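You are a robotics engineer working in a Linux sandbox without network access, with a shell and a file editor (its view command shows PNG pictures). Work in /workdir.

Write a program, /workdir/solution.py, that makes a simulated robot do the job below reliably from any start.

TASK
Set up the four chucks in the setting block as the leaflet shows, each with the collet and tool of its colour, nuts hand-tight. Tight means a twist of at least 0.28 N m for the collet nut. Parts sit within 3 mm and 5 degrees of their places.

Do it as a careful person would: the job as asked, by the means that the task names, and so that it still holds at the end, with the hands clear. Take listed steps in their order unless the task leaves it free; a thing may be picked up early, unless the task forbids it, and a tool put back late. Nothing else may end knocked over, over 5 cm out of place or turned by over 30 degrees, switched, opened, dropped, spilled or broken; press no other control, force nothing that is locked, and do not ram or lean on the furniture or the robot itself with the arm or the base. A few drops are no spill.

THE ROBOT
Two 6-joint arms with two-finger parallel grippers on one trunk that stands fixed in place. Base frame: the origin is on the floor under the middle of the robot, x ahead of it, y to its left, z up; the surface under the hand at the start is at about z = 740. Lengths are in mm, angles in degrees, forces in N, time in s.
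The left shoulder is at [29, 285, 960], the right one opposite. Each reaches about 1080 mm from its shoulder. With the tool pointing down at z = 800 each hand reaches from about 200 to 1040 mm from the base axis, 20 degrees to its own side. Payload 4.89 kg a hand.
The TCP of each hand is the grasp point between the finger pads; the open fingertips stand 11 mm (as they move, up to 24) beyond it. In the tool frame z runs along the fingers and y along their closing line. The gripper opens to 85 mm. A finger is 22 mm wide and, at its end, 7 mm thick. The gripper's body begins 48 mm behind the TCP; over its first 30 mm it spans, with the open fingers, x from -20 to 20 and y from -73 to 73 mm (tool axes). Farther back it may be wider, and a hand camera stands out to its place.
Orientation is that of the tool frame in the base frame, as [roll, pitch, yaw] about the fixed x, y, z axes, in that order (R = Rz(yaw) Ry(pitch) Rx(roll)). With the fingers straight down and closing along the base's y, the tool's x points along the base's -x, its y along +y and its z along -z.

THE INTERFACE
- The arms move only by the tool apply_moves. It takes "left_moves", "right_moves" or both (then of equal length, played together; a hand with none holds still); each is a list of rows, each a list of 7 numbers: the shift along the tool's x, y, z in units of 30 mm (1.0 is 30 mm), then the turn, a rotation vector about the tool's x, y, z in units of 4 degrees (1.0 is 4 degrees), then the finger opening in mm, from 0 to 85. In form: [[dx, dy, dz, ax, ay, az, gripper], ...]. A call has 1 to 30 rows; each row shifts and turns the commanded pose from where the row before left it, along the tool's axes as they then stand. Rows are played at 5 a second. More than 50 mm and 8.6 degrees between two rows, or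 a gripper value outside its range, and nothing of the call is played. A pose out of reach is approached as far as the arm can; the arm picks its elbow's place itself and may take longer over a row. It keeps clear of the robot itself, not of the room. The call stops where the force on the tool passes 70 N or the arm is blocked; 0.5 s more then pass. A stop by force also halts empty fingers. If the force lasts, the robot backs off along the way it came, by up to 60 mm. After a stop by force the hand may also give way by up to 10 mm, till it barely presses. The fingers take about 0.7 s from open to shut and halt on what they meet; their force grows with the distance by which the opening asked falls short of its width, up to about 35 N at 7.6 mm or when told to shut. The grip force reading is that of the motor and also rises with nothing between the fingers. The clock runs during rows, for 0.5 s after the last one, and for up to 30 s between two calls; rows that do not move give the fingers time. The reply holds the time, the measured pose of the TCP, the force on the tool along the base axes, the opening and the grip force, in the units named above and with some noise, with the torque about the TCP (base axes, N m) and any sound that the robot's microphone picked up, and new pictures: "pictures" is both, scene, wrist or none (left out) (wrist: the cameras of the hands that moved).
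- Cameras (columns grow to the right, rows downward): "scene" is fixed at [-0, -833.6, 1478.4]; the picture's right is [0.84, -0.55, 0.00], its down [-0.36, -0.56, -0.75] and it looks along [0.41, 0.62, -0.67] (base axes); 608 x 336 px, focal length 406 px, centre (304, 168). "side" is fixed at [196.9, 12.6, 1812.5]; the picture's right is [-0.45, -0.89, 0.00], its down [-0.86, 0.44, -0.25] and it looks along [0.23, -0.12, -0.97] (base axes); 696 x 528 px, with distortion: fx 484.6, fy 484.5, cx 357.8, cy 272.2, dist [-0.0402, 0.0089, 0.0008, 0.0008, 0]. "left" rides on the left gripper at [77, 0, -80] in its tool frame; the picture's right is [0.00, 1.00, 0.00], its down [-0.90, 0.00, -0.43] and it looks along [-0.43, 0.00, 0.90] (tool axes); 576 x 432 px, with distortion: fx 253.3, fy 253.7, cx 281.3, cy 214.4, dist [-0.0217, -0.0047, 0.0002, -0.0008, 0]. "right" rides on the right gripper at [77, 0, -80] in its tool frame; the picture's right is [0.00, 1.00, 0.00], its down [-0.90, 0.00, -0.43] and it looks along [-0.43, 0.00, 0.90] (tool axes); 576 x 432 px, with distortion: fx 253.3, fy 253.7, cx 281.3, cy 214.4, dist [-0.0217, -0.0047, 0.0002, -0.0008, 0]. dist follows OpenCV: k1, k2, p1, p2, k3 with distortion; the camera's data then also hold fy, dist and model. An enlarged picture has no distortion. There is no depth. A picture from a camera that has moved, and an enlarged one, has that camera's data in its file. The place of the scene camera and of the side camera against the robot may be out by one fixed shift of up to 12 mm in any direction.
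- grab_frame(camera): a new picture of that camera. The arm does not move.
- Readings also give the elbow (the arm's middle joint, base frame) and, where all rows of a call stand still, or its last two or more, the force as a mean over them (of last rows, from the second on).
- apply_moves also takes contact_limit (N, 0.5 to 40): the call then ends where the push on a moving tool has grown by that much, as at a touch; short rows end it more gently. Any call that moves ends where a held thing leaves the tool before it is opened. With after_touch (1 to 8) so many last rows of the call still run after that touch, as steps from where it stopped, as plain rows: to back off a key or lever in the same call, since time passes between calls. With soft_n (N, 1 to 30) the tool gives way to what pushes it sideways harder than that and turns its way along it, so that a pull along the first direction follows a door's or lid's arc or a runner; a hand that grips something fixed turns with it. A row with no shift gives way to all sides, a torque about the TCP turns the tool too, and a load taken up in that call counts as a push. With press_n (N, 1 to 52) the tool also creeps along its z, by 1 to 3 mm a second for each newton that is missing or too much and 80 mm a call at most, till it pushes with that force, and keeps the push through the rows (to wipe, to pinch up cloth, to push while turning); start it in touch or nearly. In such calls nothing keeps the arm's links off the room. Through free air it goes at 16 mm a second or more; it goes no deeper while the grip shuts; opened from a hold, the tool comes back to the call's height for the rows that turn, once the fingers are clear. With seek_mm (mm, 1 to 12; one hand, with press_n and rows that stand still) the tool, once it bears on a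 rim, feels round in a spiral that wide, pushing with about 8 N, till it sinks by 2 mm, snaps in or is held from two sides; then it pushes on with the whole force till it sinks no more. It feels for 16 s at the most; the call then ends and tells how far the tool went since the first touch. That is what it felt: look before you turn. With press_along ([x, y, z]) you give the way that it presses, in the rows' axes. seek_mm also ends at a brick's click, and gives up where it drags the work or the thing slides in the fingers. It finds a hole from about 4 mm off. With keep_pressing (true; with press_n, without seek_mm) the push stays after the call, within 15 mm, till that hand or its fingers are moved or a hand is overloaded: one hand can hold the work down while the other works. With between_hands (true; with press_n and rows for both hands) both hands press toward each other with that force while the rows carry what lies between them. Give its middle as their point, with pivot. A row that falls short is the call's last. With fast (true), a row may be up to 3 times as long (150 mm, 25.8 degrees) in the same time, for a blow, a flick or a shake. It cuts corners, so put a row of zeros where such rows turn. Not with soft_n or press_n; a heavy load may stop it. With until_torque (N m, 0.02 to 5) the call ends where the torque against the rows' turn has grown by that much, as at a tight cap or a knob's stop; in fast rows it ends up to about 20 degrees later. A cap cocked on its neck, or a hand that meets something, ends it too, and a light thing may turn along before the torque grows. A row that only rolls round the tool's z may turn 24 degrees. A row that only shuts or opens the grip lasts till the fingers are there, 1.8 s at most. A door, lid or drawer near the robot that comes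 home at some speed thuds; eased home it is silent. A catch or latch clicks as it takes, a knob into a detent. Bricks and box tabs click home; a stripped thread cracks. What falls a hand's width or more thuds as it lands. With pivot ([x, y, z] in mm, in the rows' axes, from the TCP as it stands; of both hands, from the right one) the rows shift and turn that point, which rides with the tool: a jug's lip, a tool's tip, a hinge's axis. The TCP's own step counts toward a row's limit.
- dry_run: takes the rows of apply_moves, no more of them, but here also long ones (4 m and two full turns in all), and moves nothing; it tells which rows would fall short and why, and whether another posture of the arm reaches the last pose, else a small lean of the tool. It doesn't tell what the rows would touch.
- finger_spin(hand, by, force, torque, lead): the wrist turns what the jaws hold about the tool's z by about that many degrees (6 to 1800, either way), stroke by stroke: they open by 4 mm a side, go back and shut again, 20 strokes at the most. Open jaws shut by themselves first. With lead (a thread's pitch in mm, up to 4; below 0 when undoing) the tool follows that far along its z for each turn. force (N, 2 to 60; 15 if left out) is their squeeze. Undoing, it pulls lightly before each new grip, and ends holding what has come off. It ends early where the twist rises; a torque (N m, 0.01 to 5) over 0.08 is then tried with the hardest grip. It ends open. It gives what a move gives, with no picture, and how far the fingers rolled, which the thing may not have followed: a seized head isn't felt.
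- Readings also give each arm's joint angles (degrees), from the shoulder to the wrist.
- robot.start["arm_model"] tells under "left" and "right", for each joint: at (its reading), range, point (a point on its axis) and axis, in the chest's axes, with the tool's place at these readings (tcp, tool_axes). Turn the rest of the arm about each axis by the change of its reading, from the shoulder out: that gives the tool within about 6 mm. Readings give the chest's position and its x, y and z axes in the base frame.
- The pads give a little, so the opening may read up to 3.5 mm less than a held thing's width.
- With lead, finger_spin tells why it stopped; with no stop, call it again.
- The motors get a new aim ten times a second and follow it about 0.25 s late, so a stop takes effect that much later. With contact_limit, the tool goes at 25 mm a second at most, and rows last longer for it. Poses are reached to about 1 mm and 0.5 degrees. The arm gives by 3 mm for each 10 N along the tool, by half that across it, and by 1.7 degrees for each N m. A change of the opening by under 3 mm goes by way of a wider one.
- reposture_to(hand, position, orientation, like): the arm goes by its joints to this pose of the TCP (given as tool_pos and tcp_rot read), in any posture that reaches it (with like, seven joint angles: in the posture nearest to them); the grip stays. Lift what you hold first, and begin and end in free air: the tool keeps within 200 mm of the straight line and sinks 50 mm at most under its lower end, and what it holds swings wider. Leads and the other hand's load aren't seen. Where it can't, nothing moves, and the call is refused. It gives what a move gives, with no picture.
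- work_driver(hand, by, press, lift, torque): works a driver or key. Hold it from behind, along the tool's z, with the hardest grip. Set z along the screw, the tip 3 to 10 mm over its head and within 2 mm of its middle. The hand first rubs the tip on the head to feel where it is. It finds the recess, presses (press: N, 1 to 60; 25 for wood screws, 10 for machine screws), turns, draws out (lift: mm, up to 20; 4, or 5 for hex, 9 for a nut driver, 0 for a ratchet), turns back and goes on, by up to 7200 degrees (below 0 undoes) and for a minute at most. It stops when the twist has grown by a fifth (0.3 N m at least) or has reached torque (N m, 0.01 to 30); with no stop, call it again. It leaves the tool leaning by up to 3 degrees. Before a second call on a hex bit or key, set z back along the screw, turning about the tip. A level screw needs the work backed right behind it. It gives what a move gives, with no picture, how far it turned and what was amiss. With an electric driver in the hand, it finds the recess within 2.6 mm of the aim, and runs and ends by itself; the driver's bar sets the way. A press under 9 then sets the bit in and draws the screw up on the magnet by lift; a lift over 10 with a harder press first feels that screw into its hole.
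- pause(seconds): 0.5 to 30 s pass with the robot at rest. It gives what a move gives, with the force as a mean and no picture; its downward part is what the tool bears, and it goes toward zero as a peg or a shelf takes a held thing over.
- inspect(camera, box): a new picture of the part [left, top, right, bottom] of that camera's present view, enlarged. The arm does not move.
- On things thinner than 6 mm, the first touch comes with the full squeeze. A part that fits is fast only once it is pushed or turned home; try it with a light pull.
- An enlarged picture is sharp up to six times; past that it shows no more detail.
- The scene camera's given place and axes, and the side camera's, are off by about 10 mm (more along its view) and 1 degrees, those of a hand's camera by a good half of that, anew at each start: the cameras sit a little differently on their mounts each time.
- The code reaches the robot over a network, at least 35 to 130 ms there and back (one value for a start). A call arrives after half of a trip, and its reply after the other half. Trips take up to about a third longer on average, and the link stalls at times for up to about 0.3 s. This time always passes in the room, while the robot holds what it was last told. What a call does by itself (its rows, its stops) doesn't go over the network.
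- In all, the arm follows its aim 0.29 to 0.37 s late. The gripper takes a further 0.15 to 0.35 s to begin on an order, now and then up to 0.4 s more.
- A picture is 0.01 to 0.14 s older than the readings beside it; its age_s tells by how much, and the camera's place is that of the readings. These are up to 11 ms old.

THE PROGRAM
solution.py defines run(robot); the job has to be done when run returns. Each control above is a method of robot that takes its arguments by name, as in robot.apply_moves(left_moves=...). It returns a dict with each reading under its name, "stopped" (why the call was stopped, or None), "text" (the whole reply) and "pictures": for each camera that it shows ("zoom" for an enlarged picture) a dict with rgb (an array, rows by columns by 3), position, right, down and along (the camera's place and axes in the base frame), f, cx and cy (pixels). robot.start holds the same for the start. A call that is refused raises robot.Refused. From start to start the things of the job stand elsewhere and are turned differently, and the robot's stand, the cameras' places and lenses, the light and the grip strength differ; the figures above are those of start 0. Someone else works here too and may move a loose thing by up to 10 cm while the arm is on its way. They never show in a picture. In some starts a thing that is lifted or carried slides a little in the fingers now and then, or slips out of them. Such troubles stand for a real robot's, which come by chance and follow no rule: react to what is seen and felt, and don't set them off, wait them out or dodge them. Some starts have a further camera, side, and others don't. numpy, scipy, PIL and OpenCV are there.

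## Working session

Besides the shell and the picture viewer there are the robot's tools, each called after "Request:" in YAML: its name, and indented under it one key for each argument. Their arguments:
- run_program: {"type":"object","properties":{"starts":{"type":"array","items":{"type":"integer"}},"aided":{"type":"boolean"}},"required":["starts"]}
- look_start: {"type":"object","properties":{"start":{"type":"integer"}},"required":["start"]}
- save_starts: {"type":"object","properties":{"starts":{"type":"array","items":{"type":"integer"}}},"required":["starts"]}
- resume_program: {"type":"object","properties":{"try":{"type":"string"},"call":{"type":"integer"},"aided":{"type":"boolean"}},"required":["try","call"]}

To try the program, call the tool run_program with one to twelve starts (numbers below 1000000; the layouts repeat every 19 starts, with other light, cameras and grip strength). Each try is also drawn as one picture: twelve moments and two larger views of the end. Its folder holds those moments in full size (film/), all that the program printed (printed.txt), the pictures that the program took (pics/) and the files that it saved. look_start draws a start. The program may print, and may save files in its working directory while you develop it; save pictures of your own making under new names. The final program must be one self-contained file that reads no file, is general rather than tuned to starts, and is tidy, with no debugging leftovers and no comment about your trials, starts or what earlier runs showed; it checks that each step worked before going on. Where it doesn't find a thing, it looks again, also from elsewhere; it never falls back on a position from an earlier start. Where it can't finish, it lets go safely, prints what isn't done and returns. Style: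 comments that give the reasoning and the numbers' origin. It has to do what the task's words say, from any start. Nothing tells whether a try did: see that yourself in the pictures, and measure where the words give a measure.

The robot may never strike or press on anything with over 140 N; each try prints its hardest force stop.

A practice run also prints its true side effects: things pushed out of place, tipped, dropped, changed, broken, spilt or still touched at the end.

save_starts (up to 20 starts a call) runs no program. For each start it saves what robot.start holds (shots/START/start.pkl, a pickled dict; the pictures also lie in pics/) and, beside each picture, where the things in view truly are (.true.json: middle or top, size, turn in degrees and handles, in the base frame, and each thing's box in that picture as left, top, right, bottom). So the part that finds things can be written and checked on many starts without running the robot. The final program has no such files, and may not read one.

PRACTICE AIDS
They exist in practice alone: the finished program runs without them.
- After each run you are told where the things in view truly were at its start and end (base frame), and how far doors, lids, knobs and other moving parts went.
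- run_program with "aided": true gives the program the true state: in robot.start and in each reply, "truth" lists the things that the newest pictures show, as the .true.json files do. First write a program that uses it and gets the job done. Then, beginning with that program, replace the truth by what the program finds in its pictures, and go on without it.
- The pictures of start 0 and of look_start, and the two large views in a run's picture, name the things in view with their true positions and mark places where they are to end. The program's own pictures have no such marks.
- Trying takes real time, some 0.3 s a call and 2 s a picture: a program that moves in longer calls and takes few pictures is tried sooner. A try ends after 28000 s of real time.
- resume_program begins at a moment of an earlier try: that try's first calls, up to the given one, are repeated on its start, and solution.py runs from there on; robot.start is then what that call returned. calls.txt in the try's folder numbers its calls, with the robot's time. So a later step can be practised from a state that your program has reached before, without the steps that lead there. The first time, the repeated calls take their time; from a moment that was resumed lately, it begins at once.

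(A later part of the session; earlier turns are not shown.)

```bash
cd /workdir && cat src/30_fit.py src/35_shapes.py src/40_block.py
```

```text
# ---------------------------------------------------------------- fitting shapes to edges

# How each material stands out from wood and steel, as weights of the tones R, G and B.
CONTRAST = np.array([(1, -0.6, -0.4), (0.45, 0.45, -0.9), (-0.9, 1, -0.1), (-0.8, 0, 0.8),
                     (-0.6, -0.3, -0.1), (0, 0, 0)])


class Outline:
    """Edge points of a model: where each is, how it runs, which way is out and what lies inside."""

    def __init__(self, table=np.zeros((0, 10))):
        self.table = table

    points = property(lambda self: self.table[:, 0:3])
    tangents = property(lambda self: self.table[:, 3:6])
    outward = property(lambda self: self.table[:, 6:9])
    materials = property(lambda self: self.table[:, 9].astype(int))

    def add(self, points, tangents, outward, material):
        rows = np.empty((len(points), 10))
        rows[:, 0:3], rows[:, 3:6], rows[:, 6:9], rows[:, 9] = points, tangents, outward, material
        self.table = np.vstack([self.table, rows])

    def add_line(self, a, b, outward, material, gap):
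        a, b = np.array(a, float), np.array(b, float)
        n = max(1, round(norm(b - a) / gap))
        self.add(a + np.outer((np.arange(n) + 0.5) / n, b - a), unit(b - a), unit(outward), material)

    def only(self, chosen):
        return Outline(self.table[chosen])

    def drawn(self, view, pose):
        """Its pixels, the directions along and out of it there, and the pixels to a mm."""
        world = pose.outward([self.points, self.points + self.tangents / 10, self.points + self.outward / 10])
        pixels, ahead, out = view.project(world)
        along = unit(ahead - pixels)
        across = along[:, ::-1] * (1, -1)
        across *= np.where(((out - pixels) * across).sum(axis=1) < 0, -1, 1)[:, None]
        return pixels, along, across, view.f / max(view.eye.inward(world[0].mean(axis=0))[2], 1)


def find_edges(view, pose, outline, reach):
    """For each outline point, the best edge within `reach` mm across it.

    Returns the visible points, the edges' pixels, their normals, weights from 0 to 1, the pixels
    to a mm and whether a contrast was expected there.
    """
    outline = outline.only(view.sees(pose.outward(outline.points)))
    points, contrast = outline.points, CONTRAST[outline.materials]
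    if len(points) < 5:
        return None
    pixels, along, across, scale = outline.drawn(view, pose)
    span = max(reach * scale, 2.0)
    s = np.arange(-np.ceil(span) - 2.5, np.ceil(span) + 2.6, 0.5)
    line = pixels[:, None] + s[:, None] * across[:, None]
    rgb = sum(sample(view.rgb, line + k * along[:, None]) for k in (-1.5, 0, 1.5)) / 3
    # The steepest change gives the place; the change of tone tells whether it is the right edge.
    slope, s = norm(rgb[:, 5:-3] - rgb[:, 3:-5]), s[4:-4]
    fall = np.einsum("nsc,nc->ns", tones(rgb[:, :-8]) - tones(rgb[:, 8:]), contrast)
    marked = contrast.any(axis=1)
    merit = slope * np.where(marked[:, None], ramp(fall, 0.04, 0.3), 0.5)
    peak = (slope[:, 1:-1] >= slope[:, :-2]) & (slope[:, 1:-1] > slope[:, 2:])
    merit = merit[:, 1:-1] * peak
    best = (merit * np.exp(-0.5 * (s[1:-1] / span) ** 2)).argmax(axis=1)
    n = np.arange(len(best))
    a, b, c = (slope[n, best + k] for k in range(3))
    offset = s[best + 1] + np.clip(0.25 * (a - c) / np.minimum(a - 2 * b + c, -1e-6), -0.25, 0.25)
    weight = ramp(merit[n, best], 2.0, 10.0)        # grey levels a pixel; grain stays under 2
    return points, pixels + offset[:, None] * across, across, weight, scale, marked


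def fit_edges(outline_from, place, spread, views, reaches, x=None):
    """Move a model until its outline lies on the pictures' edges.

    `place` turns the unknowns into the model's pose and `spread` says how far each may stray.
    Returns the pose and the share of the marked outline that found its edge.
    """
    spread = np.array(spread, float)
    x = 0 * spread if x is None else x.copy()
    for reach in reaches:
        pose = place(x)
        found = [(view, find_edges(view, pose, outline_from(pose.inward(view.eye.p)), reach))
                 for view in views]
        found = [(view, *edges) for view, edges in found if edges]
        if not found:
            return pose, 0.0
        weight = np.concatenate([f[4] for f in found])
        marked = np.concatenate([f[6] for f in found])
        # An edge is good to a third of the search width, and to half a pixel at best.
        slack = np.concatenate([np.full(len(f[1]), max(reach * f[5] / 3, 0.5)) for f in found])

        def misses(x):
            pose = place(x)
            return np.concatenate([((view.project(pose.outward(points)) - pixels) * across).sum(axis=1)
                                   for view, points, pixels, across, *_ in found]) / slack

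        miss = misses(x)
        slopes = np.array([(misses(x + 0.01 * e) - miss) / 0.01 for e in np.eye(len(x))]).T
        change = 0 * x
        for _ in range(6):
            # Neighbouring points err together, so about five of them count as one.
            w = weight / (1 + (miss + slopes @ change) ** 2) / 5
            change = -np.linalg.solve(slopes.T @ (slopes * w[:, None]) + np.diag(spread ** -2),
                                      slopes.T @ (w * miss) + x / spread ** 2)
        x += change
    on_edge = (abs(miss + slopes @ change) < 2) & (weight > 0.1)
    return place(x), float(on_edge[marked].sum() / max(marked.sum(), 20))


# ---------------------------------------------------------------- the parts' shapes

class Shape:
    """A turned part. Its frame has the origin at the foot and z along the axis, as it is fitted.

    The profile lists corners (height, radius, material of the stretch that follows).
    """

    def __init__(self, kind, colour, profile, seat, hold, lying):
        self.kind, self.colour = kind, colour
        self.name = f"{colour} {kind}" if colour else kind
        self.z, self.r = np.array([corner[:2] for corner in profile], float).T
        self.materials = np.array([MATERIALS.index(corner[2]) for corner in profile[:-1]])
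        self.length, self.radius = self.z.max(), self.r.max()
        self.seat = seat        # the foot's height above the block's top when in place
        self.hold = hold        # the stretch of the axis where the pads may grip
        self.lying = lying      # tilts in which it comes to rest on its side
        self.width = 2 * self.radius_at(np.linspace(*hold, 9)).max()
        self.mark = self.materials.min()        # what it is spotted by: its colour, or being dark
        marked = np.flatnonzero(self.materials[:-1] == self.mark)[0]
        self.mark_height = (self.z[marked] + self.z[marked + 2]) / 2 if colour else self.length / 2
        run = np.stack([np.diff(self.z), np.diff(self.r)], axis=1)
        self.run = unit(run)
        counts = np.where(abs(run[:, 0]) > 1.5, np.ceil(norm(run) / 2), 0).astype(int)
        self.stretch = np.repeat(np.arange(len(run)), counts)
        self.share = np.concatenate([(np.arange(n) + 0.5) / n for n in counts])
        counts = np.clip(self.r[1:-1] * 3, 8, 48).astype(int)
        self.corner = np.repeat(np.arange(1, len(run)), counts)
        self.spoke = heading(np.concatenate([np.arange(n) * 360 / n for n in counts]))

    def radius_at(self, z):
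        return np.interp(z, self.z + 1e-6 * np.arange(len(self.z)), self.r, left=0, right=0)

    def outline(self, eye):
        """The silhouette and the borders between materials, as seen from `eye` (part frame)."""
        dz, dr = self.run.T
        # Flanks: the two lines on each cone along which the sight grazes it.
        k = self.stretch
        graze = (self.r[k] + dr[k] / dz[k] * (eye[2] - self.z[k])) / max(norm(eye[:2]), 1e-6)
        k, share, graze = (a[abs(graze) < 1] for a in (k, self.share, graze))
        spoke = heading(bearing(eye) + np.degrees(np.r_[np.arccos(graze), -np.arccos(graze)]))
        k, share = np.tile(k, 2), np.tile(share, 2)
        z, r = ((a[k] + share * (a[k + 1] - a[k]))[:, None] for a in (self.z, self.r))
        outline = Outline()
        outline.add(r * spoke + z * Z, dr[k, None] * spoke + dz[k, None] * Z, spoke, self.materials[k])

        # Rims: where one of two stretches faces away, or where the material changes.
        k, spoke = self.corner, self.spoke
        points = self.r[k, None] * spoke + self.z[k, None] * Z
        out, up = spoke @ eye - self.r[k], eye[2] - self.z[k]
        below, above = (dz[j] * out - dr[j] * up > 0 for j in (k - 1, k))
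        convex = dr[k - 1] * dz[k] > dz[k - 1] * dr[k]
        lower, upper = self.materials[k - 1], self.materials[k]
        inside = np.where(below & (~above | (lower < upper)), k - 1, k)
        away = (dr[inside, None] * spoke + dz[inside, None] * Z) * np.where(inside < k, 1, -1)[:, None]
        shown = ((below != above) & convex) | (below & above & (lower != upper))
        outline.add(points[shown], np.cross(Z, spoke[shown]), away[shown], self.materials[inside[shown]])
        return outline.only(~self.hides(eye, outline.points))

    def hides(self, eye, points):
        """Test each sight line at the height of every corner and where it comes nearest the axis."""
        sight = eye - points + 1e-9
        nearest = -(points * sight)[:, :2].sum(axis=1) / norm(sight[:, :2]) ** 2
        t = np.c_[(self.z - points[:, 2:]) / sight[:, 2:], nearest]
        cut = points[:, None] + t[..., None] * sight[:, None]
        solid = np.c_[np.tile(self.r, (len(t), 1)), self.radius_at(cut[:, -1, 2])]
        return ((t > 1e-4) & (t < 1) & (norm(cut[..., :2]) < solid - 0.1)).any(axis=1)

    @cached_property
    def surface(self):
        z = np.linspace(0.1, self.length - 0.1, int(self.length / 4))[:, None, None]
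        return (z * Z + self.radius_at(z) * heading(np.arange(0, 360, 30))).reshape(-1, 3)

    def resting(self, xy, tilt, azimuth=0.0, level=TABLE):
        """Its pose with the mark over xy and its lowest point on a level surface."""
        R = turn(Z * azimuth) @ turn(Y * tilt)
        return Pose(np.r_[xy[:2] - R[:2, 2] * self.mark_height, level - self.lowest(R[2, 2])], R)

    def lowest(self, rise):
        """Height of its lowest point over the foot's middle, given the axis' upward part."""
        return (self.z * rise - self.r * np.sqrt(max(1 - rise ** 2, 0))).min()


# The profiles were measured in enlarged pictures; they agree with a BT30 chuck for ER25 collets.

def chuck(colour):
    profile = [(0, 0, "dark"), (0, 4, "dark"), (1.2, 5.5, "dark"), (4.5, 5.5, "dark"), (6.5, 3.3, "dark"),
               (12.2, 3.3, "dark"), (12.2, 8.2, "dark"), (16.8, 8.2, "steel"), (66, 15.9, "dark"),
               (66, 23, "dark"), (70.5, 23, "dark"), (72.5, 19.5, "dark"), (74.5, 19.5, "dark"),
               (77, 23, "dark"), (81.6, 23, "dark"), (82, 16.85, colour), (91, 16.85, colour),
               (91, 15.85, "steel"), (112.8, 15.85, "steel"), (114, 15, "steel"), (114, 0)]
    return Shape("chuck", colour, profile, seat=-66, hold=(93, 113), lying=(76, 90, 102))


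def collet(colour, bore):
    profile = [(0, 0, "steel"), (0, 8.9, "steel"), (19.5, 11.95, colour), (27.7, 13.05, colour),
               (34, 10.7, colour), (34, bore / 2 + 1.2, "steel"), (34, 0)]
    return Shape("collet", colour, profile, seat=25, hold=(23, 31), lying=(82,))


def tool(colour, shank, working_end, hold=(42, 52), lying=(86, 94)):
    r = shank / 2
    profile = [(0, 0, "steel"), (0, r, "steel"), (41, r, colour), (41, r + 3, colour),
               (52.6, r + 3, colour)] + working_end
    return Shape("tool", colour, profile, seat=25, hold=hold, lying=lying)


CHUCKS = [chuck(colour) for colour in COLOURS]
COLLETS = [collet(colour, bore) for colour, bore in zip(COLOURS, (6, 8, 10, 12))]
NUT = Shape("nut", None, [(0, 0, "dark"), (0, 19.8, "dark"), (1.3, 20.9, "dark"), (23, 20.9, "dark"),
                          (25, 19.3, "dark"), (25, 0)], seat=44, hold=(3, 23), lying=(90,))
TOOLS = [
    tool("red", 6, [(53, 2.7, "steel"), (56, 1.5, "steel"), (84.4, 1.5, "red"), (86, 2.8, "red"),
                    (88, 2.8, "red"), (90, 1, "red"), (90, 0)]),
    tool("yellow", 8, [(53, 4, "yellow"), (97.8, 4, "yellow"), (100, 0)]),
    tool("green", 10, [(53, 5, "steel"), (96, 5, "steel"), (97, 4, "steel"), (97, 0)]),
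    tool("blue", 12, [(53, 5.5, "steel"), (60, 5.5, "steel"), (63, 10.5, "steel"), (70.5, 10.5, "steel"),
                      (80, 0)], hold=(62, 71), lying=(86,))]


# ---------------------------------------------------------------- the setting block

class Block(Boxes):
    """The setting block. Its frame lies mid-way on the socket rings' top, y toward socket T1."""

    TOP = TABLE + 72.0
    PITCH = 78.0
    KEY = 5.5

    def __init__(self, pose):
        body, foot_plate = ((-34, -156, -72), (34, 156, -3.3)), ((-38, -176, -72), (38, 176, -68))
        super().__init__(pose, (body, foot_plate))

    def socket(self, k):
        return self.pose.outward([0, (1.5 - k) * self.PITCH, 0])

    @classmethod
    def spot(cls, view, around=None):
        """Match the block's top (dark holes and keys on a light face) in one view."""
        step = 2.0
        if around is None:
            grid, yaws = level_grid((150, -800), (1150, 800), step, cls.TOP), np.arange(-42, 43, 2)
        else:
            grid = level_grid(around.p - 200, around.p + 200, step, cls.TOP)
            yaws = [bearing(around.R[:, 0])]
        pixels = view.project(grid)
        valid = sample(view.open_mask(), pixels, cv2.BORDER_CONSTANT)
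        # The blue channel sets the light grey block off against both holes and wood.
        shade = tones(sample(view.rgb, pixels)[..., 2])
        shade = (shade - cv2.blur(shade * valid, (41, 41)) / (cv2.blur(valid, (41, 41)) + 1e-3)) * valid
        best = (-1, None)
        for yaw in yaws:
            R = turn(Z * yaw)
            x, y, _ = np.moveaxis(level_grid((-170, -170), (171, 171), step, 0) @ R, 2, 0)
            face = ((abs(x) < 32) & (abs(y) < 150)).astype(np.float32)
            y = wrap(y - cls.PITCH / 2, cls.PITCH)
            light = (np.hypot(x, y) > 17) & ((abs(x) > 7) | (abs(y) > 26))
            pattern = ((light - light[face > 0].mean()) * face).astype(np.float32)
            # The added grain keeps plain surfaces from matching by chance.
            energy = cv2.matchTemplate(shade ** 2 + 0.01, face, cv2.TM_CCORR)
            match = cv2.matchTemplate(shade, pattern, cv2.TM_CCORR) / np.sqrt(energy * (pattern ** 2).sum())
            i, j = np.unravel_index(match.argmax(), match.shape)
            if match[i, j] > best[0]:
                best = (match[i, j], Pose(grid[i + 85, j + 85], R))
        return best

    @classmethod
    def outline(cls, eye):
        """The block's crisp edges as seen from `eye` (block frame): long edges and key tops."""
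        outline = Outline()
        for x in (-34.1, 34.1):
            outline.add_line([x, -140, -3.2], [x, 140, -3.2], X * x, STEEL, gap=5)
        for y in (np.arange(4) - 1.5) * cls.PITCH:
            for key in (Y * (y - 22), Y * (y + 22)):
                for out, half, wide in ((X, 7.25, 4), (-X, 7.25, 4), (Y, 4, 7.25), (-Y, 4, 7.25)):
                    middle, along = key + out * half, np.cross(out, Z) * (wide - 1.5)
                    # Where a key's side faces the camera, its outline is its foot, not its top.
                    middle[2] = 0 if (eye - middle) @ out > 0 else cls.KEY
                    outline.add_line(middle - along, middle + along, out, DARK, gap=1.2)
            # Only the near side of a socket's mouth is crisp; the far side shades off into the bore.
            rim = heading(np.r_[-48:49:6, 132:229:6])
            rim = rim[rim @ unit(eye - Y * y) > -0.15]
            outline.add(Y * y + 16.9 * rim, np.cross(rim, Z), rim, DARK)
        return outline


def calibrate(block, views):
    """Fit the block's pose, each camera's seat and the second arm's offset to views of the block."""
    arms = list(dict.fromkeys(view.arm for view in views))
    rough = block.pose
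    # What the task says of the cameras' seats (6 mm, 0.6 degrees) bounds the fit.
    spread = np.r_[50, 50, 1, 10, np.tile([6, 6, 6, 0.8, 0.8, 0.8, 1, 1, 1], len(arms))]

    def place(x):
        block.pose = Pose(rough.p + x[:3], turn(Z * x[3]) @ rough.R)
        for arm, own in zip(arms, x[4:].reshape(-1, 9)):
            arm.mount, arm.bias = MOUNT @ Pose(own[:3], turn(own[3:6])), own[6:].copy()
        return block.pose

    # The cameras start up to 10 mm out, too far for edges, so whole matches come first.
    place(0 * spread)
    marks = []
    for view in views:
        seen = Block.spot(view, rough)[1]
        middle = seen.inward(view.on_level(view.size / 2, Block.TOP))
        marks.append((view, middle, view.size / 2))

    def misses(x):
        pose = place(x)
        return np.concatenate([(view.on_level(pixel, pose.p[2]) - pose.outward(mark))[:2]
                               for view, mark, pixel in marks] + [x / spread, x[3:4]])

    x = least_squares(misses, 0 * spread, loss="soft_l1").x
    return fit_edges(Block.outline, place, spread, views, (3, 2.5, 2, 1.5, 1, 1, 0.7, 0.7), x)[1]
```

```bash
cd /workdir && cat src/42_search.py src/44_terrain.py src/50_arm.py
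```

```text
# ---------------------------------------------------------------- finding loose parts

def agreement(view, outline, pose, shifts=np.zeros((1, 3)), copies=1):
    """How well a view bears an outline out, for each shift and each of the outline's copies.

    Returns the support and the count of its points, apart for coloured, dark and steel edges.
    """
    pixels, _, across, scale = outline.drawn(view, pose)
    middle = pose.outward(outline.points.mean(axis=0))
    pixels = pixels + (view.project(middle + shifts) - view.project(middle))[:, None]

    def probe(distance):
        x, y = np.moveaxis(np.clip(pixels + distance * across + 0.5, 0, view.size - 1).astype(int), 2, 0)
        return [view.looks[y, x, k] for k in (outline.materials, WOOD, IN_SIGHT)] + [tones(view.rgb[y, x])]

    inner, _, seen, tone = probe(-max(1.8, 1.5 * scale))
    outer, wood, seen_too, other_tone = probe(max(2.2, 2 * scale))
    group = np.maximum(outline.materials - DARK + 1, 0)
    # A grey edge counts for most against the wood, since fixtures are full of grey edges.
    edge = ramp(norm(tone - other_tone), 0.06, 0.25) * (1 + wood) / 2
    support = inner * np.where(group == 0, 1 - outer, edge)
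    sums = (np.stack([support, 0 * support + 1]) * seen * seen_too).reshape(2, len(shifts), copies, -1)
    return sums @ np.eye(3)[group[:sums.shape[3]]]


def overall(support, count):
    weight = ramp(count, 0, 8) * (1, 1, 0.5)
    return (weight * support / np.maximum(count, 1)).sum(axis=-1) / np.maximum(weight.sum(axis=-1), 1)


def likeness(shape, pose, views):
    return float(overall(*sum(agreement(view, shape.outline(pose.inward(view.eye.p)), pose)
                              for view in views))[0, 0])


def blobs(shape, view):
    """Middles of the patches that have the look and about the size of the shape's mark."""
    mask = (view.looks[..., shape.mark] * view.looks[..., IN_SIGHT] > 0.5).astype(np.uint8)
    scale = view.f / (view.eye.p[2] - TABLE - 25)
    if not shape.colour:
        # A nut's patch can merge with other dark things, but stays a bulge of its own.
        depth = cv2.distanceTransform(ndimage.binary_fill_holes(mask).astype(np.uint8), cv2.DIST_L2, 5) / scale
        peak = depth >= ndimage.maximum_filter(depth, int(14 * scale))
        mask = (peak & (depth > 8) & (depth < 36)).astype(np.uint8)
    _, labels, stats, middles = cv2.connectedComponentsWithStats(mask)
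    area = stats[:, cv2.CC_STAT_AREA] / (scale * 2 * shape.radius_at(shape.mark_height)) ** 2
    fits = (area > (0.07 if shape.colour else 0)) & (area < 5) & (norm(stats[:, 2:4]) < 100 * scale)
    # A patch that runs out of sight may be the plug of a long cable.
    fits[labels[ndimage.minimum_filter(view.looks[..., IN_SIGHT], 3) == 0]] = False
    return middles[fits]


def nearest_views(views, point, most):
    views = [view for view in views if view.frames(view.project(point), 12)
             and view.looks[(*view.project(point)[::-1].astype(int), IN_SIGHT)]]
    return sorted(views, key=lambda view: norm(view.eye.p - point) / view.f)[:most]


def refine(shape, pose, views, reaches, shift=4.0, lift=2.0, swivel=8.0, tip=4.0):
    """Fit a part's pose to the views; the last four say how far it may be out (mm, degrees)."""
    mark = pose.outward(Z * shape.mark_height)
    across = unit(np.cross(Z, pose.axis) + 1e-6 * X)
    if abs(pose.axis[2]) > 0.9:
        swivel = tip

    def place(x):
        return pose.turned(turn(across * x[3] + np.cross(pose.axis, across) * x[4]), mark).shifted(x[:3])

    return fit_edges(shape.outline, place, (shift, shift, lift, tip, swivel), views, reaches)


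def search(shape, views, allowed, level=TABLE):
    """Likely poses of a shape that rests at the given level, as (likeness, pose), best first."""
    reach = 16 if shape.kind == "chuck" else 5
    guesses = []
    for tilt in (0, 180) + shape.lying:
        if tilt == 180 and shape.kind == "tool":
            continue
        standing = tilt in (0, 180)
        azimuths = [0] if standing else np.arange(0, 360, 10)
        span, step = (reach, 2.5) if standing else (reach / 2, reach / 2)
        shifts = level_grid((-span, -span), (span + 1, span + 1), step, 0).reshape(-1, 3)
        height = shape.resting(0 * X, tilt, level=level).outward(Z * shape.mark_height)[2]
        seeds = np.vstack([view.on_level(blobs(shape, view), height) for view in views])
        seeds = seeds[allowed(seeds)]
        # A lying part looks much the same from anywhere above, so one fan of outlines serves.
        fan = Outline()
        for pose in (shape.resting(0 * X, tilt, azimuth, level) for azimuth in azimuths):
            if not len(fan.table):
                top = shape.outline(pose.inward(Z * (level + 400)))
                top = top.only(slice(None, None, 1 + len(top.table) // 90))
            fan.add(pose.outward(top.points), top.tangents @ pose.R.T, top.outward @ pose.R.T, top.materials)
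        while len(seeds):
            same = norm(seeds - seeds[0]) < 4 + reach / 2
            seed, seeds = seeds[same].mean(axis=0), seeds[~same]
            chosen, pose = nearest_views(views, seed, 6 if standing else 3), shape.resting(seed, tilt, level=level)
            if len(chosen) < min(2, len(views)):
                continue
            scores = overall(*sum(
                agreement(view, shape.outline(pose.inward(view.eye.p)), pose, shifts) if standing else
                agreement(view, fan, Pose(seed * (1, 1, 0)), shifts, len(azimuths)) for view in chosen))
            i, j = np.unravel_index(scores.argmax(), scores.shape)
            guesses.append((scores[i, j], seed + shifts[i], tilt, azimuths[j]))

    found, tried = [], []
    for score, mark, tilt, azimuth in sorted(guesses, key=lambda guess: -guess[0]):
        if score < 0.3 or len(tried) >= (5 if shape.colour else 8):
            break
        pose = shape.resting(mark, tilt, azimuth, level)
        # Which way up a nut is shows only from near by.
        if any(norm(mark - other) < 12 and (angle(pose.axis, axis) < 40 or not shape.colour)
               for other, axis in tried):
            continue
        tried.append((mark, pose.axis))
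        chosen = nearest_views(views, mark, 6)
        standing = tilt in (0, 180)
        pose, _ = refine(shape, pose, chosen, (5, 4, 3), tip=0.5 if standing else 6)
        found.append((likeness(shape, pose, chosen), pose))
    return sorted(found, key=lambda item: -item[0])


# ---------------------------------------------------------------- what is in the way

class Part:
    """A part of the job and where it was last seen."""

    def __init__(self, shape, pose):
        self.shape, self.pose = shape, pose

    @property
    def mark(self):
        return self.pose.outward(Z * self.shape.mark_height)

    @property
    def surface(self):
        return self.pose.outward(self.shape.surface)

    def hides(self, eye, points):
        return self.shape.hides(self.pose.inward(eye), self.pose.inward(points))

    def gap(self, points):
        """Distance from the points to the part, taken as a stack of discs; 30 mm at most."""
        q = self.pose.inward(points)
        gap = np.full(q.shape[:-1], 30.0)
        near = norm(q - Z * q[..., 2:].clip(0, self.shape.length)) < self.shape.radius + 30
        z = np.linspace(0, self.shape.length - 0.1, 24)
        beside = np.maximum(norm(q[near, :2])[:, None] - self.shape.radius_at(z + 0.05), 0)
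        gap[near] = np.hypot(beside, q[near, 2:] - z).min(axis=1, initial=30)
        return gap


class Terrain:
    """An upper bound for the height of the fixtures: space is free where wood was seen through it."""

    STEP = 4.0

    def __init__(self, block, views, parts):
        self.block = block
        # The area is the bench as far as the survey shows it; the leaflets are 265 mm tall.
        self.low = np.r_[block.pose.p[:2] - (400, 680), TABLE]
        ground = level_grid(self.low, block.pose.p + (300, 680, 0), self.STEP, TABLE)
        levels = np.arange(0, 280, self.STEP)
        wood = [view.looks[..., WOOD] * view.looks[..., IN_SIGHT] for view in views]
        bare = np.any([sample(seen, view.project(ground), cv2.BORDER_CONSTANT) > 0.5
                       for view, seen in zip(views, wood)], axis=0)
        self.front = ground[np.argmax(bare.mean(axis=1) > 0.6), 0, 0]       # the bench's near edge
        free = np.zeros((len(levels), *bare.shape), bool)
        for view, seen in zip(views, wood):
            pixels = np.dstack(np.meshgrid(*map(np.arange, view.size)))
            floor = (view.on_level(pixels, TABLE)[..., 0] < self.front + 10) * view.looks[..., IN_SIGHT]
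            seen = cv2.erode(np.maximum(seen, floor), np.ones((3, 3)))
            lens = np.array([[view.f, 0, view.middle[0]], [0, view.f, view.middle[1]], Z]) @ view.eye.R.T
            for k, z in enumerate(levels):
                plane = lens @ np.array([Y * self.STEP, X * self.STEP, self.low + Z * z - view.eye.p]).T
                free[k] |= cv2.warpPerspective(seen, plane, bare.shape[::-1],
                                               flags=cv2.WARP_INVERSE_MAP | cv2.INTER_LINEAR) > 0.5
        free[-1] = True
        height = levels[free.argmax(axis=0)]
        # The block and the parts have exact models, so their rough hulls are taken out.
        x, y, _ = np.moveaxis(block.pose.inward(ground), 2, 0)
        height[(ground[..., 0] < self.front + 10) | ((abs(x) < 46) & (abs(y) < 176))] = 0
        for part in parts:
            fill_hull(height, self.cells_under(part.surface, 7), 0)
        height = ndimage.grey_closing(height, 5)        # wood also shows through the rack's holes
        labels, count = ndimage.label(height > 0)
        for k in range(1, count + 1):
            patch = labels == k
            tall = np.argwhere(patch & (height == levels[-1]))
            if len(tall) > 300:         # a leaflet, whose print may pass for wood here and there
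                fill_hull(height, tall[:, ::-1], levels[-1])
            elif abs(y[patch]).max() < 600:
                # Racks are flat-topped: their hull is true at its eaves and only rises inward.
                height[patch] = np.percentile(height[patch], 30) + 4
        # No wood shows in front of the block's leaflet, but it leans back by over 20 degrees.
        behind = (x > 40) & (abs(y) < 330)
        ramped = 2.5 * self.STEP * np.cumsum(behind & (height > 0), axis=0) + 15
        self.height = np.where(behind, np.minimum(height, ramped), height)
        self.distance = ndimage.distance_transform_edt(levels >= self.height[..., None]).astype(np.float32)

    def cells_under(self, points, margin):
        wide = points[:, None] + margin * heading(np.arange(0, 360, 30))
        return (wide.reshape(-1, 3) - self.low)[:, 1::-1] / self.STEP

    def gap(self, points):
        """Distance from the points to the nearest fixture."""
        cells = np.moveaxis((points - self.low) / self.STEP, -1, 0)
        rough = ndimage.map_coordinates(self.distance, cells, order=1, cval=50) * self.STEP
        return np.minimum(rough, self.block.gap(points))

    def skyline(self, fixed, loose):
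        """A function for the height to stay above in travel. Loose parts may have moved 10 cm."""
        sky = ndimage.grey_dilation(self.height, 9)
        block = self.block.pose.outward(list(product((-34, 34), (-156, 156), (Block.KEY,))))
        for points, margin in ([(block, 16)] + [(part.surface, 16) for part in fixed]
                               + [(part.surface, 110) for part in loose]):
            layer = np.zeros_like(sky)
            fill_hull(layer, self.cells_under(points, margin), points[:, 2].max() - TABLE)
            sky = np.maximum(sky, layer)
        return lambda points: TABLE + ndimage.map_coordinates(
            sky, ((points - self.low) / self.STEP).T[:2], order=0, mode="nearest")


# ---------------------------------------------------------------- the arms

def lean_and_yaw(R):
    """Split tool axes into a lean (rotation vector) and a yaw from straight down."""
    lean = swing(-Z, R[:, 2])
    return turn_vector(lean), bearing((lean.T @ R @ DOWN)[:, 0])


def tool_axes(yaw, lean=(0, 0, 0)):
    return turn(np.array(lean, float)) @ turn(Z * yaw) @ DOWN


def look_pose(target, distance, yaw, slope, off_axis=0.0):
    """The tool's pose when its camera sees the target `slope` degrees below the horizontal.

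    The fingers hide all from 11 degrees beyond the optical axis on, so the target is put
    `off_axis` degrees to the other side of it.
    """
    R = turn(Z * yaw) @ turn(Y * (slope - off_axis - 64.6)) @ DOWN
    sight = turn(Z * yaw) @ turn(Y * slope) @ X
    return Pose(target - distance * sight - R @ MOUNT.p, R)


def steps(start, waypoints, mm=45.0, degrees=8.2):
    """Poses along straight pieces through the waypoints, no farther apart than a row may go."""
    poses = []
    for end in waypoints:
        twist = turn_vector(start.R.T @ end.R)
        n = int(max(1, np.ceil(norm(end.p - start.p) / mm), np.ceil(norm(twist) / degrees)))
        poses += [Pose(start.p + (end.p - start.p) * k / n, start.R @ turn(twist * k / n))
                  for k in range(1, n + 1)]
        start = end
    return poses


class Linkage:
    """An arm's joints, to judge reach and the wrist's room before anything moves."""

    def __init__(self, model, chest):
        live = [k for k, (low, high) in enumerate(model["range"]) if high > low]
        self.home = np.array(model["at"])[live]
        self.limits = np.array(model["range"])[live]
        self.points = chest.outward(model["point"])[live]
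        self.axes = unit(np.array(model["axis"])[live] @ chest.R.T)
        self.tool = chest @ Pose(model["tcp"], np.array(model["tool_axes"]).T)

    def forward(self, joints):
        frame, points, axes = Pose(), [], []
        turns = turn(self.axes * (joints - self.home)[:, None])
        for point, axis, R in zip(self.points, self.axes, turns):
            points.append(frame.outward(point))
            axes.append(frame.R @ axis)
            frame = frame @ Pose(point - R @ point, R)
        return frame @ self.tool, np.array(points), np.array(axes)

    def solve(self, pose):
        """Joint angles and joint places for a pose, in the start's posture; None if out of reach."""
        base = self.points[0]
        wrist = self.tool.inward(self.points[4])
        swung = wrap(bearing(pose.outward(wrist * Z) - base) - bearing(self.tool.p - base))
        yawed = lean_and_yaw(pose.R)[1] - lean_and_yaw(self.tool.R)[1]
        joints = self.home.copy()
        joints[0] += swung * self.axes[0, 2]
        joints[5] += wrap(yawed - swung) * self.axes[5, 2]
        for _ in range(25):
            tool, points, axes = self.forward(joints)
            # A radian is weighed as 300 mm, about the length of the hand.
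            miss = np.r_[pose.p - tool.p, 300 * np.radians(turn_vector(pose.R @ tool.R.T))]
            if norm(miss) < 0.5:
                joints[5] = wrap(joints[5])
                spare = np.minimum(joints - self.limits[:, 0], self.limits[:, 1] - joints)
                # A nearly straight elbow follows badly, hence the 20 degrees.
                return (joints, points) if spare.min() > 3 and joints[2] > 20 else None
            jacobian = np.hstack([np.cross(axes, tool.p - points), 300 * axes]).T
            step = np.degrees(np.linalg.solve(jacobian.T @ jacobian + 25 * np.eye(6), jacobian.T @ miss))
            joints += step * min(1, 25 / abs(step).max())
        return None

    def yaw(self, pose):
        """The pose's yaw, counted so that going from one to another never crosses the wrist's stop."""
        yaw = lean_and_yaw(pose.R)[1]
        solved = self.solve(pose)
        near = bearing(pose.p - self.points[0])
        if solved:
            near = lean_and_yaw(self.tool.R)[1] + (solved[0] - self.home)[[0, 5]] @ self.axes[[0, 5], 2]
        return near + wrap(yaw - near)


class Arm:
    """One arm: its readings, its commanded pose, its camera and what it holds."""

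    def __init__(self, robot, name):
        self.robot, self.name, self.reply = robot, name, robot.start
        self.side = 1 if name == "left" else -1
        chest = Pose(robot.start["chest position"], np.array(robot.start["chest axes"]).T)
        self.linkage = Linkage(robot.start["arm_model"][name], chest)
        self.mount = MOUNT              # the camera's true seat, found by calibration
        self.bias = np.zeros(3)         # from this arm's readings to the frame common to both
        self.wood = np.zeros(2)         # the bench's hue in this camera
        self.aim, self.doubt = self.pose, 1.0       # the commanded pose and its variance
        self.grip = 85
        self.held = None                # a Part whose pose is given in the tool frame

    def read(self, what):
        return np.array(self.reply[f"{self.name}_{what}"], float)

    @property
    def pose(self):
        R = Rotation.from_euler("xyz", self.read("tcp_rot"), degrees=True).as_matrix()
        return Pose(self.read("tool_pos") + self.bias, R)

    @property
    def opening(self):
        return float(self.read("opening"))

    @property
    def load(self):
        return Part(self.held.shape, self.pose @ self.held.pose)

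    @property
    def body(self):
        """Points on the hand and on what it holds, in the tool frame."""
        points = hand_points(round(max(self.opening, self.grip)))
        return np.vstack([points, self.held.surface]) if self.held else points

    def rows(self, poses):
        rows, last = [], self.aim
        for pose in poses:
            step = last.inverse() @ pose
            rows.append(np.r_[step.p / 30, turn_vector(step.R) / 4, self.grip].round(5).tolist())
            last = pose
        return {f"{self.name}_moves": rows}

    def play(self, poses, **options):
        """Run through the poses, one a row; returns why the arm stopped early, or None."""
        for first in range(0, len(poses), 30):
            batch = poses[first:first + 30]
            self.reply = self.robot.apply_moves(**self.rows(batch), **options)
            way, pose = norm(batch[-1].p - self.aim.p), self.pose
            self.aim = batch[-1]
            stopped = self.reply["stopped"]
            if not stopped and "press_n" not in options and norm(pose.p - self.aim.p) > 8:
                stopped = "fell short"
            if stopped or "press_n" in options:
                self.aim, self.doubt = pose, 4.0
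            elif way > 30 and not options:
                # Rows add to the commanded pose, which each long move misses anew by about 0.9 mm.
                gain = self.doubt / (self.doubt + 0.9 ** 2)
                self.doubt = self.doubt * (1 - gain) + 0.002
                self.aim = Pose(self.aim.p + gain * (pose.p - self.aim.p),
                                turn(gain * turn_vector(pose.R @ self.aim.R.T)) @ self.aim.R)
            if self.held and ("left the tool" in (stopped or "") or self.opening < 2):
                lost, self.held = self.held, None
                raise Trouble(f"the {lost.shape.name} slipped out of the fingers")
            if stopped:
                return stopped
        return None

    def move(self, goal, mm=40.0, **options):
        return self.play(steps(self.aim, [goal], mm) + [goal], **options)

    def feel_to(self, z, limit, mm=5.0):
        """Go straight down until the tool reads this height; returns whether it touched first."""
        goal = self.aim.shifted(Z * (z - self.pose.p[2]))
        return bool(self.play(steps(self.aim, [goal], mm), contact_limit=limit))

    def settle(self, goal, within=0.3):
        """Bring the reading itself to the goal: short moves hardly change the arm's small miss."""
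        for _ in range(4):
            pose = self.pose
            if norm((goal.p - pose.p) * (1, 1, 0.4)) < within and norm(turn_vector(goal.R @ pose.R.T)) < 0.6:
                return
            if self.move(Pose(self.aim.p + goal.p - pose.p, goal.R), mm=8):
                raise Trouble("the hand met something")

        self.grip = min(round(opening), 85)
        return self.play([self.aim] * 2)

    def let_go(self, opening):
        self.held = None
        self.set_grip(opening)

    def rolled(self, degrees, step, sink=0.0):
        """Poses that turn the upright hand about its own axis, anticlockwise seen from above."""
        n = int(np.ceil(abs(degrees) / step)) or 1
        return [self.aim @ Pose(Z * sink * k / n, turn(Z * -degrees * k / n)) for k in range(1, n + 1)]

    def route(self, a, b, bow=0.0):
        """Poses from a to b, bowed out from the arm's base, with the yaw the wrist's stop allows."""
        leans = lean_and_yaw(a.R)[0], lean_and_yaw(b.R)[0]
        yaws = self.linkage.yaw(a), self.linkage.yaw(b)
        out = unit(((a.p + b.p) / 2 - self.linkage.points[0]) * (1, 1, 0))
        n = 1 + int(max(norm(b.p - a.p) / 38, np.hypot(yaws[1] - yaws[0], norm(leans[1] - leans[0])) / 7.8))
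        return [Pose(a.p + (b.p - a.p) * t + out * bow * np.sin(np.pi * t),
                     tool_axes(yaws[0] * (1 - t) + yaws[1] * t, leans[0] * (1 - t) + leans[1] * t))
                for t in np.linspace(0, 1, n + 1)]

    def objection(self, poses):
        """Why the arm could not run through the poses; empty if it could."""
        try:
            reply = self.robot.dry_run(**self.rows(poses[::-1 - len(poses) // 30][::-1]))
        except self.robot.Refused as refusal:
            return str(refusal)
        return "" if "every row is in reach" in reply else reply["text"]

    def view(self, box=None):
        if box is None:
            return View(self.robot.grab_frame(camera=self.name)["pictures"][self.name], self)
        return View(self.robot.inspect(camera=self.name, box=box)["pictures"]["zoom"], self)

    def close_view(self, points, margin):
        """An enlarged picture that takes in the points, with `margin` mm around them."""
        lens = self.robot.start["pictures"][self.name]
        size = np.array(lens["rgb"].shape[1::-1])
        q = (self.pose @ self.mount).inward(np.atleast_2d(points))
        depth = np.maximum(q[:, 2:], 30)
        pixels = q[:, :2] / depth * lens["f"] + (lens["cx"], lens["cy"])
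        low = (pixels - margin * lens["f"] / depth).min(axis=0)
        high = (pixels + margin * lens["f"] / depth).max(axis=0)
        half = size / 2 * np.clip(((high - low) / size).max(), 1 / 6, 0.9)    # sharp up to six times
        middle = np.clip((low + high) / 2, half, size - half)
        return self.view(np.r_[middle - half, middle + half].round().astype(int).tolist())
```

```bash
cd /workdir && cat src/60_cell.py src/70_plan.py
```

```text
# ---------------------------------------------------------------- moving about and looking around

class Cell:
    """Both arms and all that is known of the bench."""

    def __init__(self, robot):
        self.arms = [Arm(robot, "right"), Arm(robot, "left")]
        self.block = self.terrain = None
        self.loose = []                         # parts seen on the bench
        self.stacks = [[] for _ in COLOURS]     # parts fitted in each socket, lowest first
        self.lookalikes = []                    # what proved to be no part when seen from near by

    def other(self, arm):
        return self.arms[arm is self.arms[0]]

    @property
    def fitted(self):
        return [part for stack in self.stacks for part in stack]

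    def clearance(self, points, parts):
        low, high = points.min(axis=0) - 120, points.max(axis=0) + 120
        near = [part for part in parts if ((part.mark > low) & (part.mark < high)).all()]
        return min(thing.gap(points).min() for thing in [self.terrain] + near)

    def skyline(self):
        if self.terrain:
            return self.terrain.skyline(self.fitted, self.loose)
        if not self.block:
            return lambda points: TABLE + 270       # nothing on the bench is taller than a leaflet
        # Unsurveyed, a standing chuck may be anywhere, and a leaflet anywhere behind the block.
        return lambda points: TABLE + np.clip(2.5 * (self.block.pose.inward(points)[:, 0] - 35), 120, 270)

    def safe_heights(self, arm, poses):
        sky, body = self.skyline(), arm.body
        return np.array([pose.p[2] + 14 + (sky(pose.outward(body)) - pose.outward(body)[:, 2]).max()
                         for pose in poses])

    def path(self, arm, goal, bow=0.0):
        """Up, across and down, no higher than needed, so that what slips does not fall far."""
        route = arm.route(arm.aim, goal, bow)
        z = np.maximum(ndimage.maximum_filter1d(self.safe_heights(arm, route), 3),
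                       [pose.p[2] for pose in route])
        z = np.minimum(np.maximum.accumulate(z), np.maximum.accumulate(z[::-1])[::-1])
        route = [pose.at_height(height) for pose, height in zip(route, z)]
        # The arm follows late and would cut the two corners, so it gets a row to catch up at each.
        corners = route[:1] * (z[0] > arm.aim.p[2] + 1).item(), route[-1:] * (z[-1] > goal.p[2] + 1).item()
        return steps(arm.aim, corners[0] * 2 + route[1:] + corners[1] + [goal] * 2)

    def travel(self, arm, goal):
        for bow in (0, 120):
            path = self.path(arm, goal, bow)
            objection = arm.objection(path)
            if "other arm" in objection:
                self.park(self.other(arm))
                objection = arm.objection(path)
            if not objection:
                if arm.play(path):
                    raise Trouble(f"the {arm.name} arm was stopped on its way")
                return
        raise OutOfReach(f"the {arm.name} arm finds no way to its goal")

    def reach_any(self, arm, goals):
        """Go to the first of the goals that the arm can reach; returns whether there was one."""
        for goal in goals:
            if norm(goal.p - arm.aim.p) < 4 and norm(turn_vector(goal.R @ arm.aim.R.T)) < 1:
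                return True
            if arm.linkage.solve(goal) and self.safe_heights(arm, [goal])[0] <= goal.p[2]:
                with suppress(OutOfReach):
                    self.travel(arm, goal)
                    return True
        return False

    def park(self, arm):
        """Out to the arm's own side, above everything on the bench."""
        for bow in (0, 120):
            path = self.path(arm, Pose([400, arm.side * 600, 1120], DOWN), bow)
            if not arm.objection(path):
                arm.play(path)
                return

    def look_at(self, arm, target, distance, yaw, slope, off_axis=0.0):
        """Point the camera at the target, leaning toward or from the arm's base if reach demands."""
        pose = look_pose(target, distance, yaw, slope, off_axis)
        hinge = unit(np.cross(target - arm.linkage.points[0], Z))
        return self.reach_any(arm, (pose.turned(turn(hinge * lean), target)
                                    for lean in (0, 10, -10, 20, -20, 30, -30)))

    def stand_by(self, arm):
        """Watch the block from aside. At 35 degrees to its row, no chuck hides the next."""
        target = self.block.pose.outward(Z * 70)
        return self.reach_any(arm, (look_pose(target, distance, -arm.side * yaw, slope)
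                                    for distance, yaw, slope in
                                    ((470, 55, 33), (400, 55, 36), (560, 57, 33), (520, 62, 42), (560, 75, 45))))

    def find_block(self):
        for arm in self.arms:
            self.park(self.other(arm))
            for x, y in product((620, 460, 820), (100, 380, -150)):
                target = np.array([x, arm.side * y, Block.TOP])
                # A hint from afar is followed by a look from near by; only the block matches over 0.68.
                for distance, enough in ((480, 0.45), (340, 0.68)):
                    if not self.look_at(arm, target, distance, 0, 82, 12):
                        break
                    score, pose = Block.spot(arm.view())
                    if score < enough:
                        break
                    target = pose.p
                else:
                    self.block = Block(pose)
                    return
        raise Trouble("the setting block is nowhere to be seen")

    def block_views(self, arm):
        """Views of the block from all round, which tell a camera's shift from its turn."""
        views, middle = [], self.block.pose.outward(Y * arm.side * Block.PITCH)
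        for distance, yaw, slope in ((300, 90, 70), (240, 45, 55), (300, 0, 85), (200, 0, 62),
                                     (240, -45, 55), (300, -90, 70)):
            if self.look_at(arm, middle, distance, yaw * arm.side, slope):
                views.append(arm.close_view([middle - Y * 40, middle + Y * 40], 38))
        if self.stand_by(arm):
            views.append(arm.close_view([self.block.socket(0), self.block.socket(3)], 30))
        return views

    def bench_views(self, arm):
        """Overlapping views of the arm's half of the bench, enlarged about twice to show collars."""
        views = []
        for x, y, yaw in ((-190, 80, 0), (-190, 250, 0), (-190, 420, 0), (20, 420, 90), (20, 250, 90), (20, 80, 90)):
            target = self.block.pose.outward([x, arm.side * y, TABLE - Block.TOP])
            if self.look_at(arm, target, 400, yaw * arm.side, 87, 13):
                views += [arm.view([left, 10, left + 336, 262]) for left in (10, 220)]
        return views

    def get_bearings(self):
        """Find the block, calibrate both cameras on it and take stock of the parts."""
        self.block = self.terrain = None
        self.find_block()
        bench, block = [], []
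        for arm in self.arms:
            bench += self.bench_views(arm)
            block += self.block_views(arm)
        if len(block) < 8 or calibrate(self.block, block) < 0.6:
            raise Trouble("the views of the block do not agree")
        ground = self.block.pose.outward(level_grid((-260, -450), (0, 450), 15, TABLE - Block.TOP))
        for arm in self.arms:
            arm.wood = wood_hue([view for view in bench if view.arm is arm], ground.reshape(-1, 3))
        self.take_stock(bench)

    def survey(self):
        views = []
        for arm in sorted(self.arms, key=lambda arm: arm.aim.p[2]):
            self.rise(arm)
            views += self.bench_views(arm)
            self.stand_by(arm)
        self.take_stock(views)

    def rise(self, arm):
        """Lift the empty hand clear of everything; its next move opens it wide, to free the view."""
        z = self.safe_heights(arm, [arm.aim])[0]
        if z > arm.aim.p[2]:
            arm.move(arm.aim.at_height(z), mm=25)
        arm.grip = 85

    def on_bench(self, points):
        x, y, _ = self.block.pose.inward(points).T
        return (abs(x) < 310) & (abs(y) < 640)

    def take_stock(self, views):
        """Find every part that is not fitted yet: on the bench, or else on top of a fixture."""
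        wanted = CHUCKS + COLLETS + TOOLS + [NUT] * 4
        for part in self.fitted:
            wanted.remove(part.shape)
        self.loose = []
        # Parts score 0.45 and more, nuts 0.7. Weak finds count last, and are checked from near by.
        found = []
        for levels, enough in (((0,), 0.5), ((12, 24, 45, 66), 0.38)):
            found += [(score - 0.2 * (shape is NUT), Part(shape, pose))
                      for shape in dict.fromkeys(wanted) for level in levels
                      for score, pose in search(shape, views, self.on_bench, TABLE + level)]
            for score, part in sorted(found, key=lambda item: -item[0]):
                taken = self.loose + self.fitted + [p for p in self.lookalikes if p.shape is part.shape]
                if score > enough and part.shape in wanted and all(
                        thing.gap(part.mark[None])[0] > 2 for thing in taken + [self.block]):
                    wanted.remove(part.shape)
                    self.loose.append(part)
        self.terrain = Terrain(self.block, views, self.loose)

    def examine(self, part):
        """Settle a part's pose from two near views at right angles."""
        arm = min(self.arms, key=lambda arm: norm(part.mark - arm.linkage.points[0]))
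        views = []
        for yaw in (-45, 45, 0, -90, 90):
            if len(views) < 2 and any(self.look_at(arm, part.mark, distance, yaw * arm.side, 66)
                                      for distance in (250, 340)):
                views.append(arm.close_view(part.surface, 14))
        others = [self.block] + [thing for thing in self.loose + self.fitted if thing is not part]
        pose, share = refine(part.shape, part.pose, [view.behind(others) for view in views],
                             (6, 4, 3, 2, 1, 1), lift=5, tip=8)
        if share < 0.5:
            self.lookalikes.append(part)
            raise Trouble(f"the {part.shape.name} is not where it seemed to be")
        part.pose = pose


# ---------------------------------------------------------------- choosing a grip

# How far above its seat a part may be let go, because its bore guides it the rest of the way.
FREE_FALL = {"chuck": 0, "collet": 12, "nut": 0, "tool": 18}


def grip_on(part, R, opening):
    """The part's pose in a hand with the axes R that gives the pads most of its hold, or None.

    The part's axis lies in the pads' plane, so what is left to choose is how far it passes beside
    the pads' middle and how deep it reaches in. Also returns the length that is gripped.
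    """
    shape, (low, high) = part.shape, part.shape.hold
    axis = unit(part.pose.axis @ R * (1, 0, 1)) + (1e-6, 0, 1e-6)
    across, tip = np.cross(Y, axis), fingertip(shape.width)
    aside, deep = (a.ravel() for a in np.meshgrid(np.arange(-14, 14.1, 0.5), np.arange(low - 14, high + 14)))
    foot = Z * (tip - 9) + aside[:, None] * across - deep[:, None] * axis
    # Where the axis enters and leaves the pad, if it should lie 1.5 mm to either side.
    lines = foot[:, None, ::2] + np.outer((-1.5, 1.5), across[::2])
    ends = np.stack([(edge - lines) / axis[::2] for edge in ((-11, tip - 37), (11, tip))])
    enter, leave = ends.min(axis=0).max(axis=(1, 2)), ends.max(axis=0).min(axis=(1, 2))
    gripped = np.minimum(leave, high) - np.maximum(enter, low)
    # The pads stay 1.2 mm off the bench, and off a chuck's ring, which is wider than its nose.
    lowest = min((hand_points(round(width)) @ R[2]).min() for width in (opening, shape.width))
    fine = (part.pose.p[2] - foot @ R[2] + lowest > TABLE + 1.2) & (gripped > 5)
    if shape.kind == "chuck":
        fine &= enter > low + 11 * abs(axis[0] * axis[2])
    if not fine.any():
        return None
    best = np.where(fine, gripped - 0.15 * abs(aside) - 0.2 * np.maximum(low - enter, 0), -99).argmax()
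    return Pose(foot[best], np.array([unit(across), Y, unit(axis)]).T), gripped[best] / (high - low)


def approaches(part):
    """Tool axes whose closing line is square to the part's axis."""
    axis = part.pose.axis
    if abs(axis[2]) > 0.9:
        upright = swing(Z, axis * np.sign(axis[2]))
        leans = (0, 15, -15, 30, -30, 45, -45) if axis[2] > 0 else (30, -30, 55, -55, 65, -65)
        return [upright @ tool_axes(yaw) @ turn(Y * lean) for yaw in range(0, 360, 15) for lean in leans]
    return [turn(axis * roll) @ tool_axes(bearing(axis) + flip) @ turn(Y * lean) for roll, flip, lean
            in product((0, 12, -12, 25, -25, 40, -40), (0, 180), range(-60, 61, 10))]


def lean_cost(R):
    return (angle(R[:, 2], -Z) / 35) ** 2


def crowding(gap):
    """The cost of passing this near to something; under 1 mm is out of the question."""
    return 12 * np.exp(-gap / 4) if gap > 1 else np.inf


class Plan:
    """A way to take a part: the arm, its pose, the grip, and the pose in which to let go."""

    def __init__(self, arm, take, opening, grip, put):
        self.arm, self.take, self.opening, self.grip, self.put = arm, take, opening, grip, put


class Planner:
    """Finds the cheapest way to bring one part to any of some goal poses."""

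    def __init__(self, cell, part, ignored=()):
        self.cell, self.part, self.shape = cell, part, part.shape
        self.others = [thing for thing in cell.loose + cell.fitted if thing is not part and thing not in ignored]

    def posture_cost(self, arm, pose):
        solved = arm.linkage.solve(pose)
        if not solved or not arm.linkage.solve(pose.at_height(max(pose.p[2] + 90, 960))):
            return np.inf
        joints, points = solved
        # The wrist's joints and the forearm are at most 60 mm in radius.
        links = np.vstack([points[3:5], np.linspace(points[2], points[3], 5)])
        sky = self.cell.terrain.gap(links).min(), links[:, 2].min() - TABLE - 40
        # The arm folds onto itself at an elbow angle of 158 degrees, and its wrist locks near 0 and 180.
        strain = 4 * ramp(joints[2], 145, 160) + 2 * ramp(joints[2], 50, 20) + 6 * ramp(abs(joints[4] - 90), 55, 80)
        return strain + crowding(min(sky) - 60) + abs(joints[0]) / 40 + abs(joints[5]) / 150

    def putting(self, grip, goals):
        """Hand poses for the goals with their costs, each raised as far as the fingers need."""
        points, options = hand_points(round(self.shape.width + 8)), []
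        pads = hand_points(round(self.shape.width))
        for goal in goals:
            pose = goal @ grip.inverse()
            if angle(pose.axis, -Z) > 92:
                continue
            below = [part for part in self.cell.fitted if norm((part.pose.p - goal.p)[:2]) < 10]
            rise = next((rise for rise in range(0, FREE_FALL[self.shape.kind] + 1, 2) if all(
                part.gap(pose.outward(pads) + Z * rise).min() > 1 for part in below)), None)
            if rise is not None and pose.outward(points)[:, 2].min() + rise > TABLE:
                pose = pose.shifted(Z * rise)
                gap = self.cell.clearance(pose.outward(points), [p for p in self.others if p not in below])
                options.append((crowding(gap) + lean_cost(pose.R) + rise / 10, pose))
        return sorted((option for option in options if option[0] < np.inf), key=lambda option: option[0])

    def best_put(self, arm, options, yaw):
        best = (np.inf, None)
        for cost, pose in options:
            # The other hand's camera sees a slide in the grip best when it looks along the closing line.
            sight = heading(arm.side * 55)
            cost += (1 - abs(pose.R[:, 1] @ sight)) + 3 * max(pose.axis @ sight, 0)
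            cost += abs(wrap(lean_and_yaw(pose.R)[1] - yaw)) / 180
            if cost < best[0]:
                best = min(best, (cost + self.posture_cost(arm, pose), pose), key=lambda item: item[0])
        return best

    def takings(self):
        """Hand poses on the part as (cost, pose, opening, grip), cheapest first."""
        options = []
        for R, spare in product(approaches(self.part), (14, 7)):
            opening = round(self.shape.width + spare)
            found = grip_on(self.part, R, opening)
            if found:
                grip, gripped = found
                pose = Pose(self.part.pose.p - R @ grip.p, R)
                points = pose.outward(hand_points(opening))
                if self.part.gap(points).min() > 0.5:
                    cost = crowding(self.cell.clearance(points, self.others)) + lean_cost(R)
                    options.append((cost + 2 * (1 - gripped) + (spare < 10), pose, opening, grip))
        return sorted((option for option in options if option[0] < np.inf), key=lambda option: option[0])

    def plan(self, goals):
        plans, puts = [], {}
        for cost, take, opening, grip in self.takings():
            bound = sorted(total for total, _ in plans)[5] if len(plans) > 5 else np.inf
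            least = min(lean_cost(goal.R @ grip.R.T) for goal in goals[:2] + goals[-2:])
            for arm in self.cell.arms:
                if cost + least >= bound:
                    break
                total = cost + self.posture_cost(arm, take)
                if total + least < bound:
                    key = (arm, *(grip.p / 3).round(), *grip.axis.round(1))
                    if key not in puts:
                        puts[key] = self.best_put(arm, self.putting(grip, goals), lean_and_yaw(take.R)[1])
                    if puts[key][1]:
                        plans.append((total + puts[key][0], Plan(arm, take, opening, grip, puts[key][1])))
        for _, plan in sorted(plans, key=lambda item: item[0]):
            objection = plan.arm.objection(self.cell.path(plan.arm, plan.take, bow=60))
            if not objection or "other arm" in objection:       # the other arm can make way
                return plan
        return None
```

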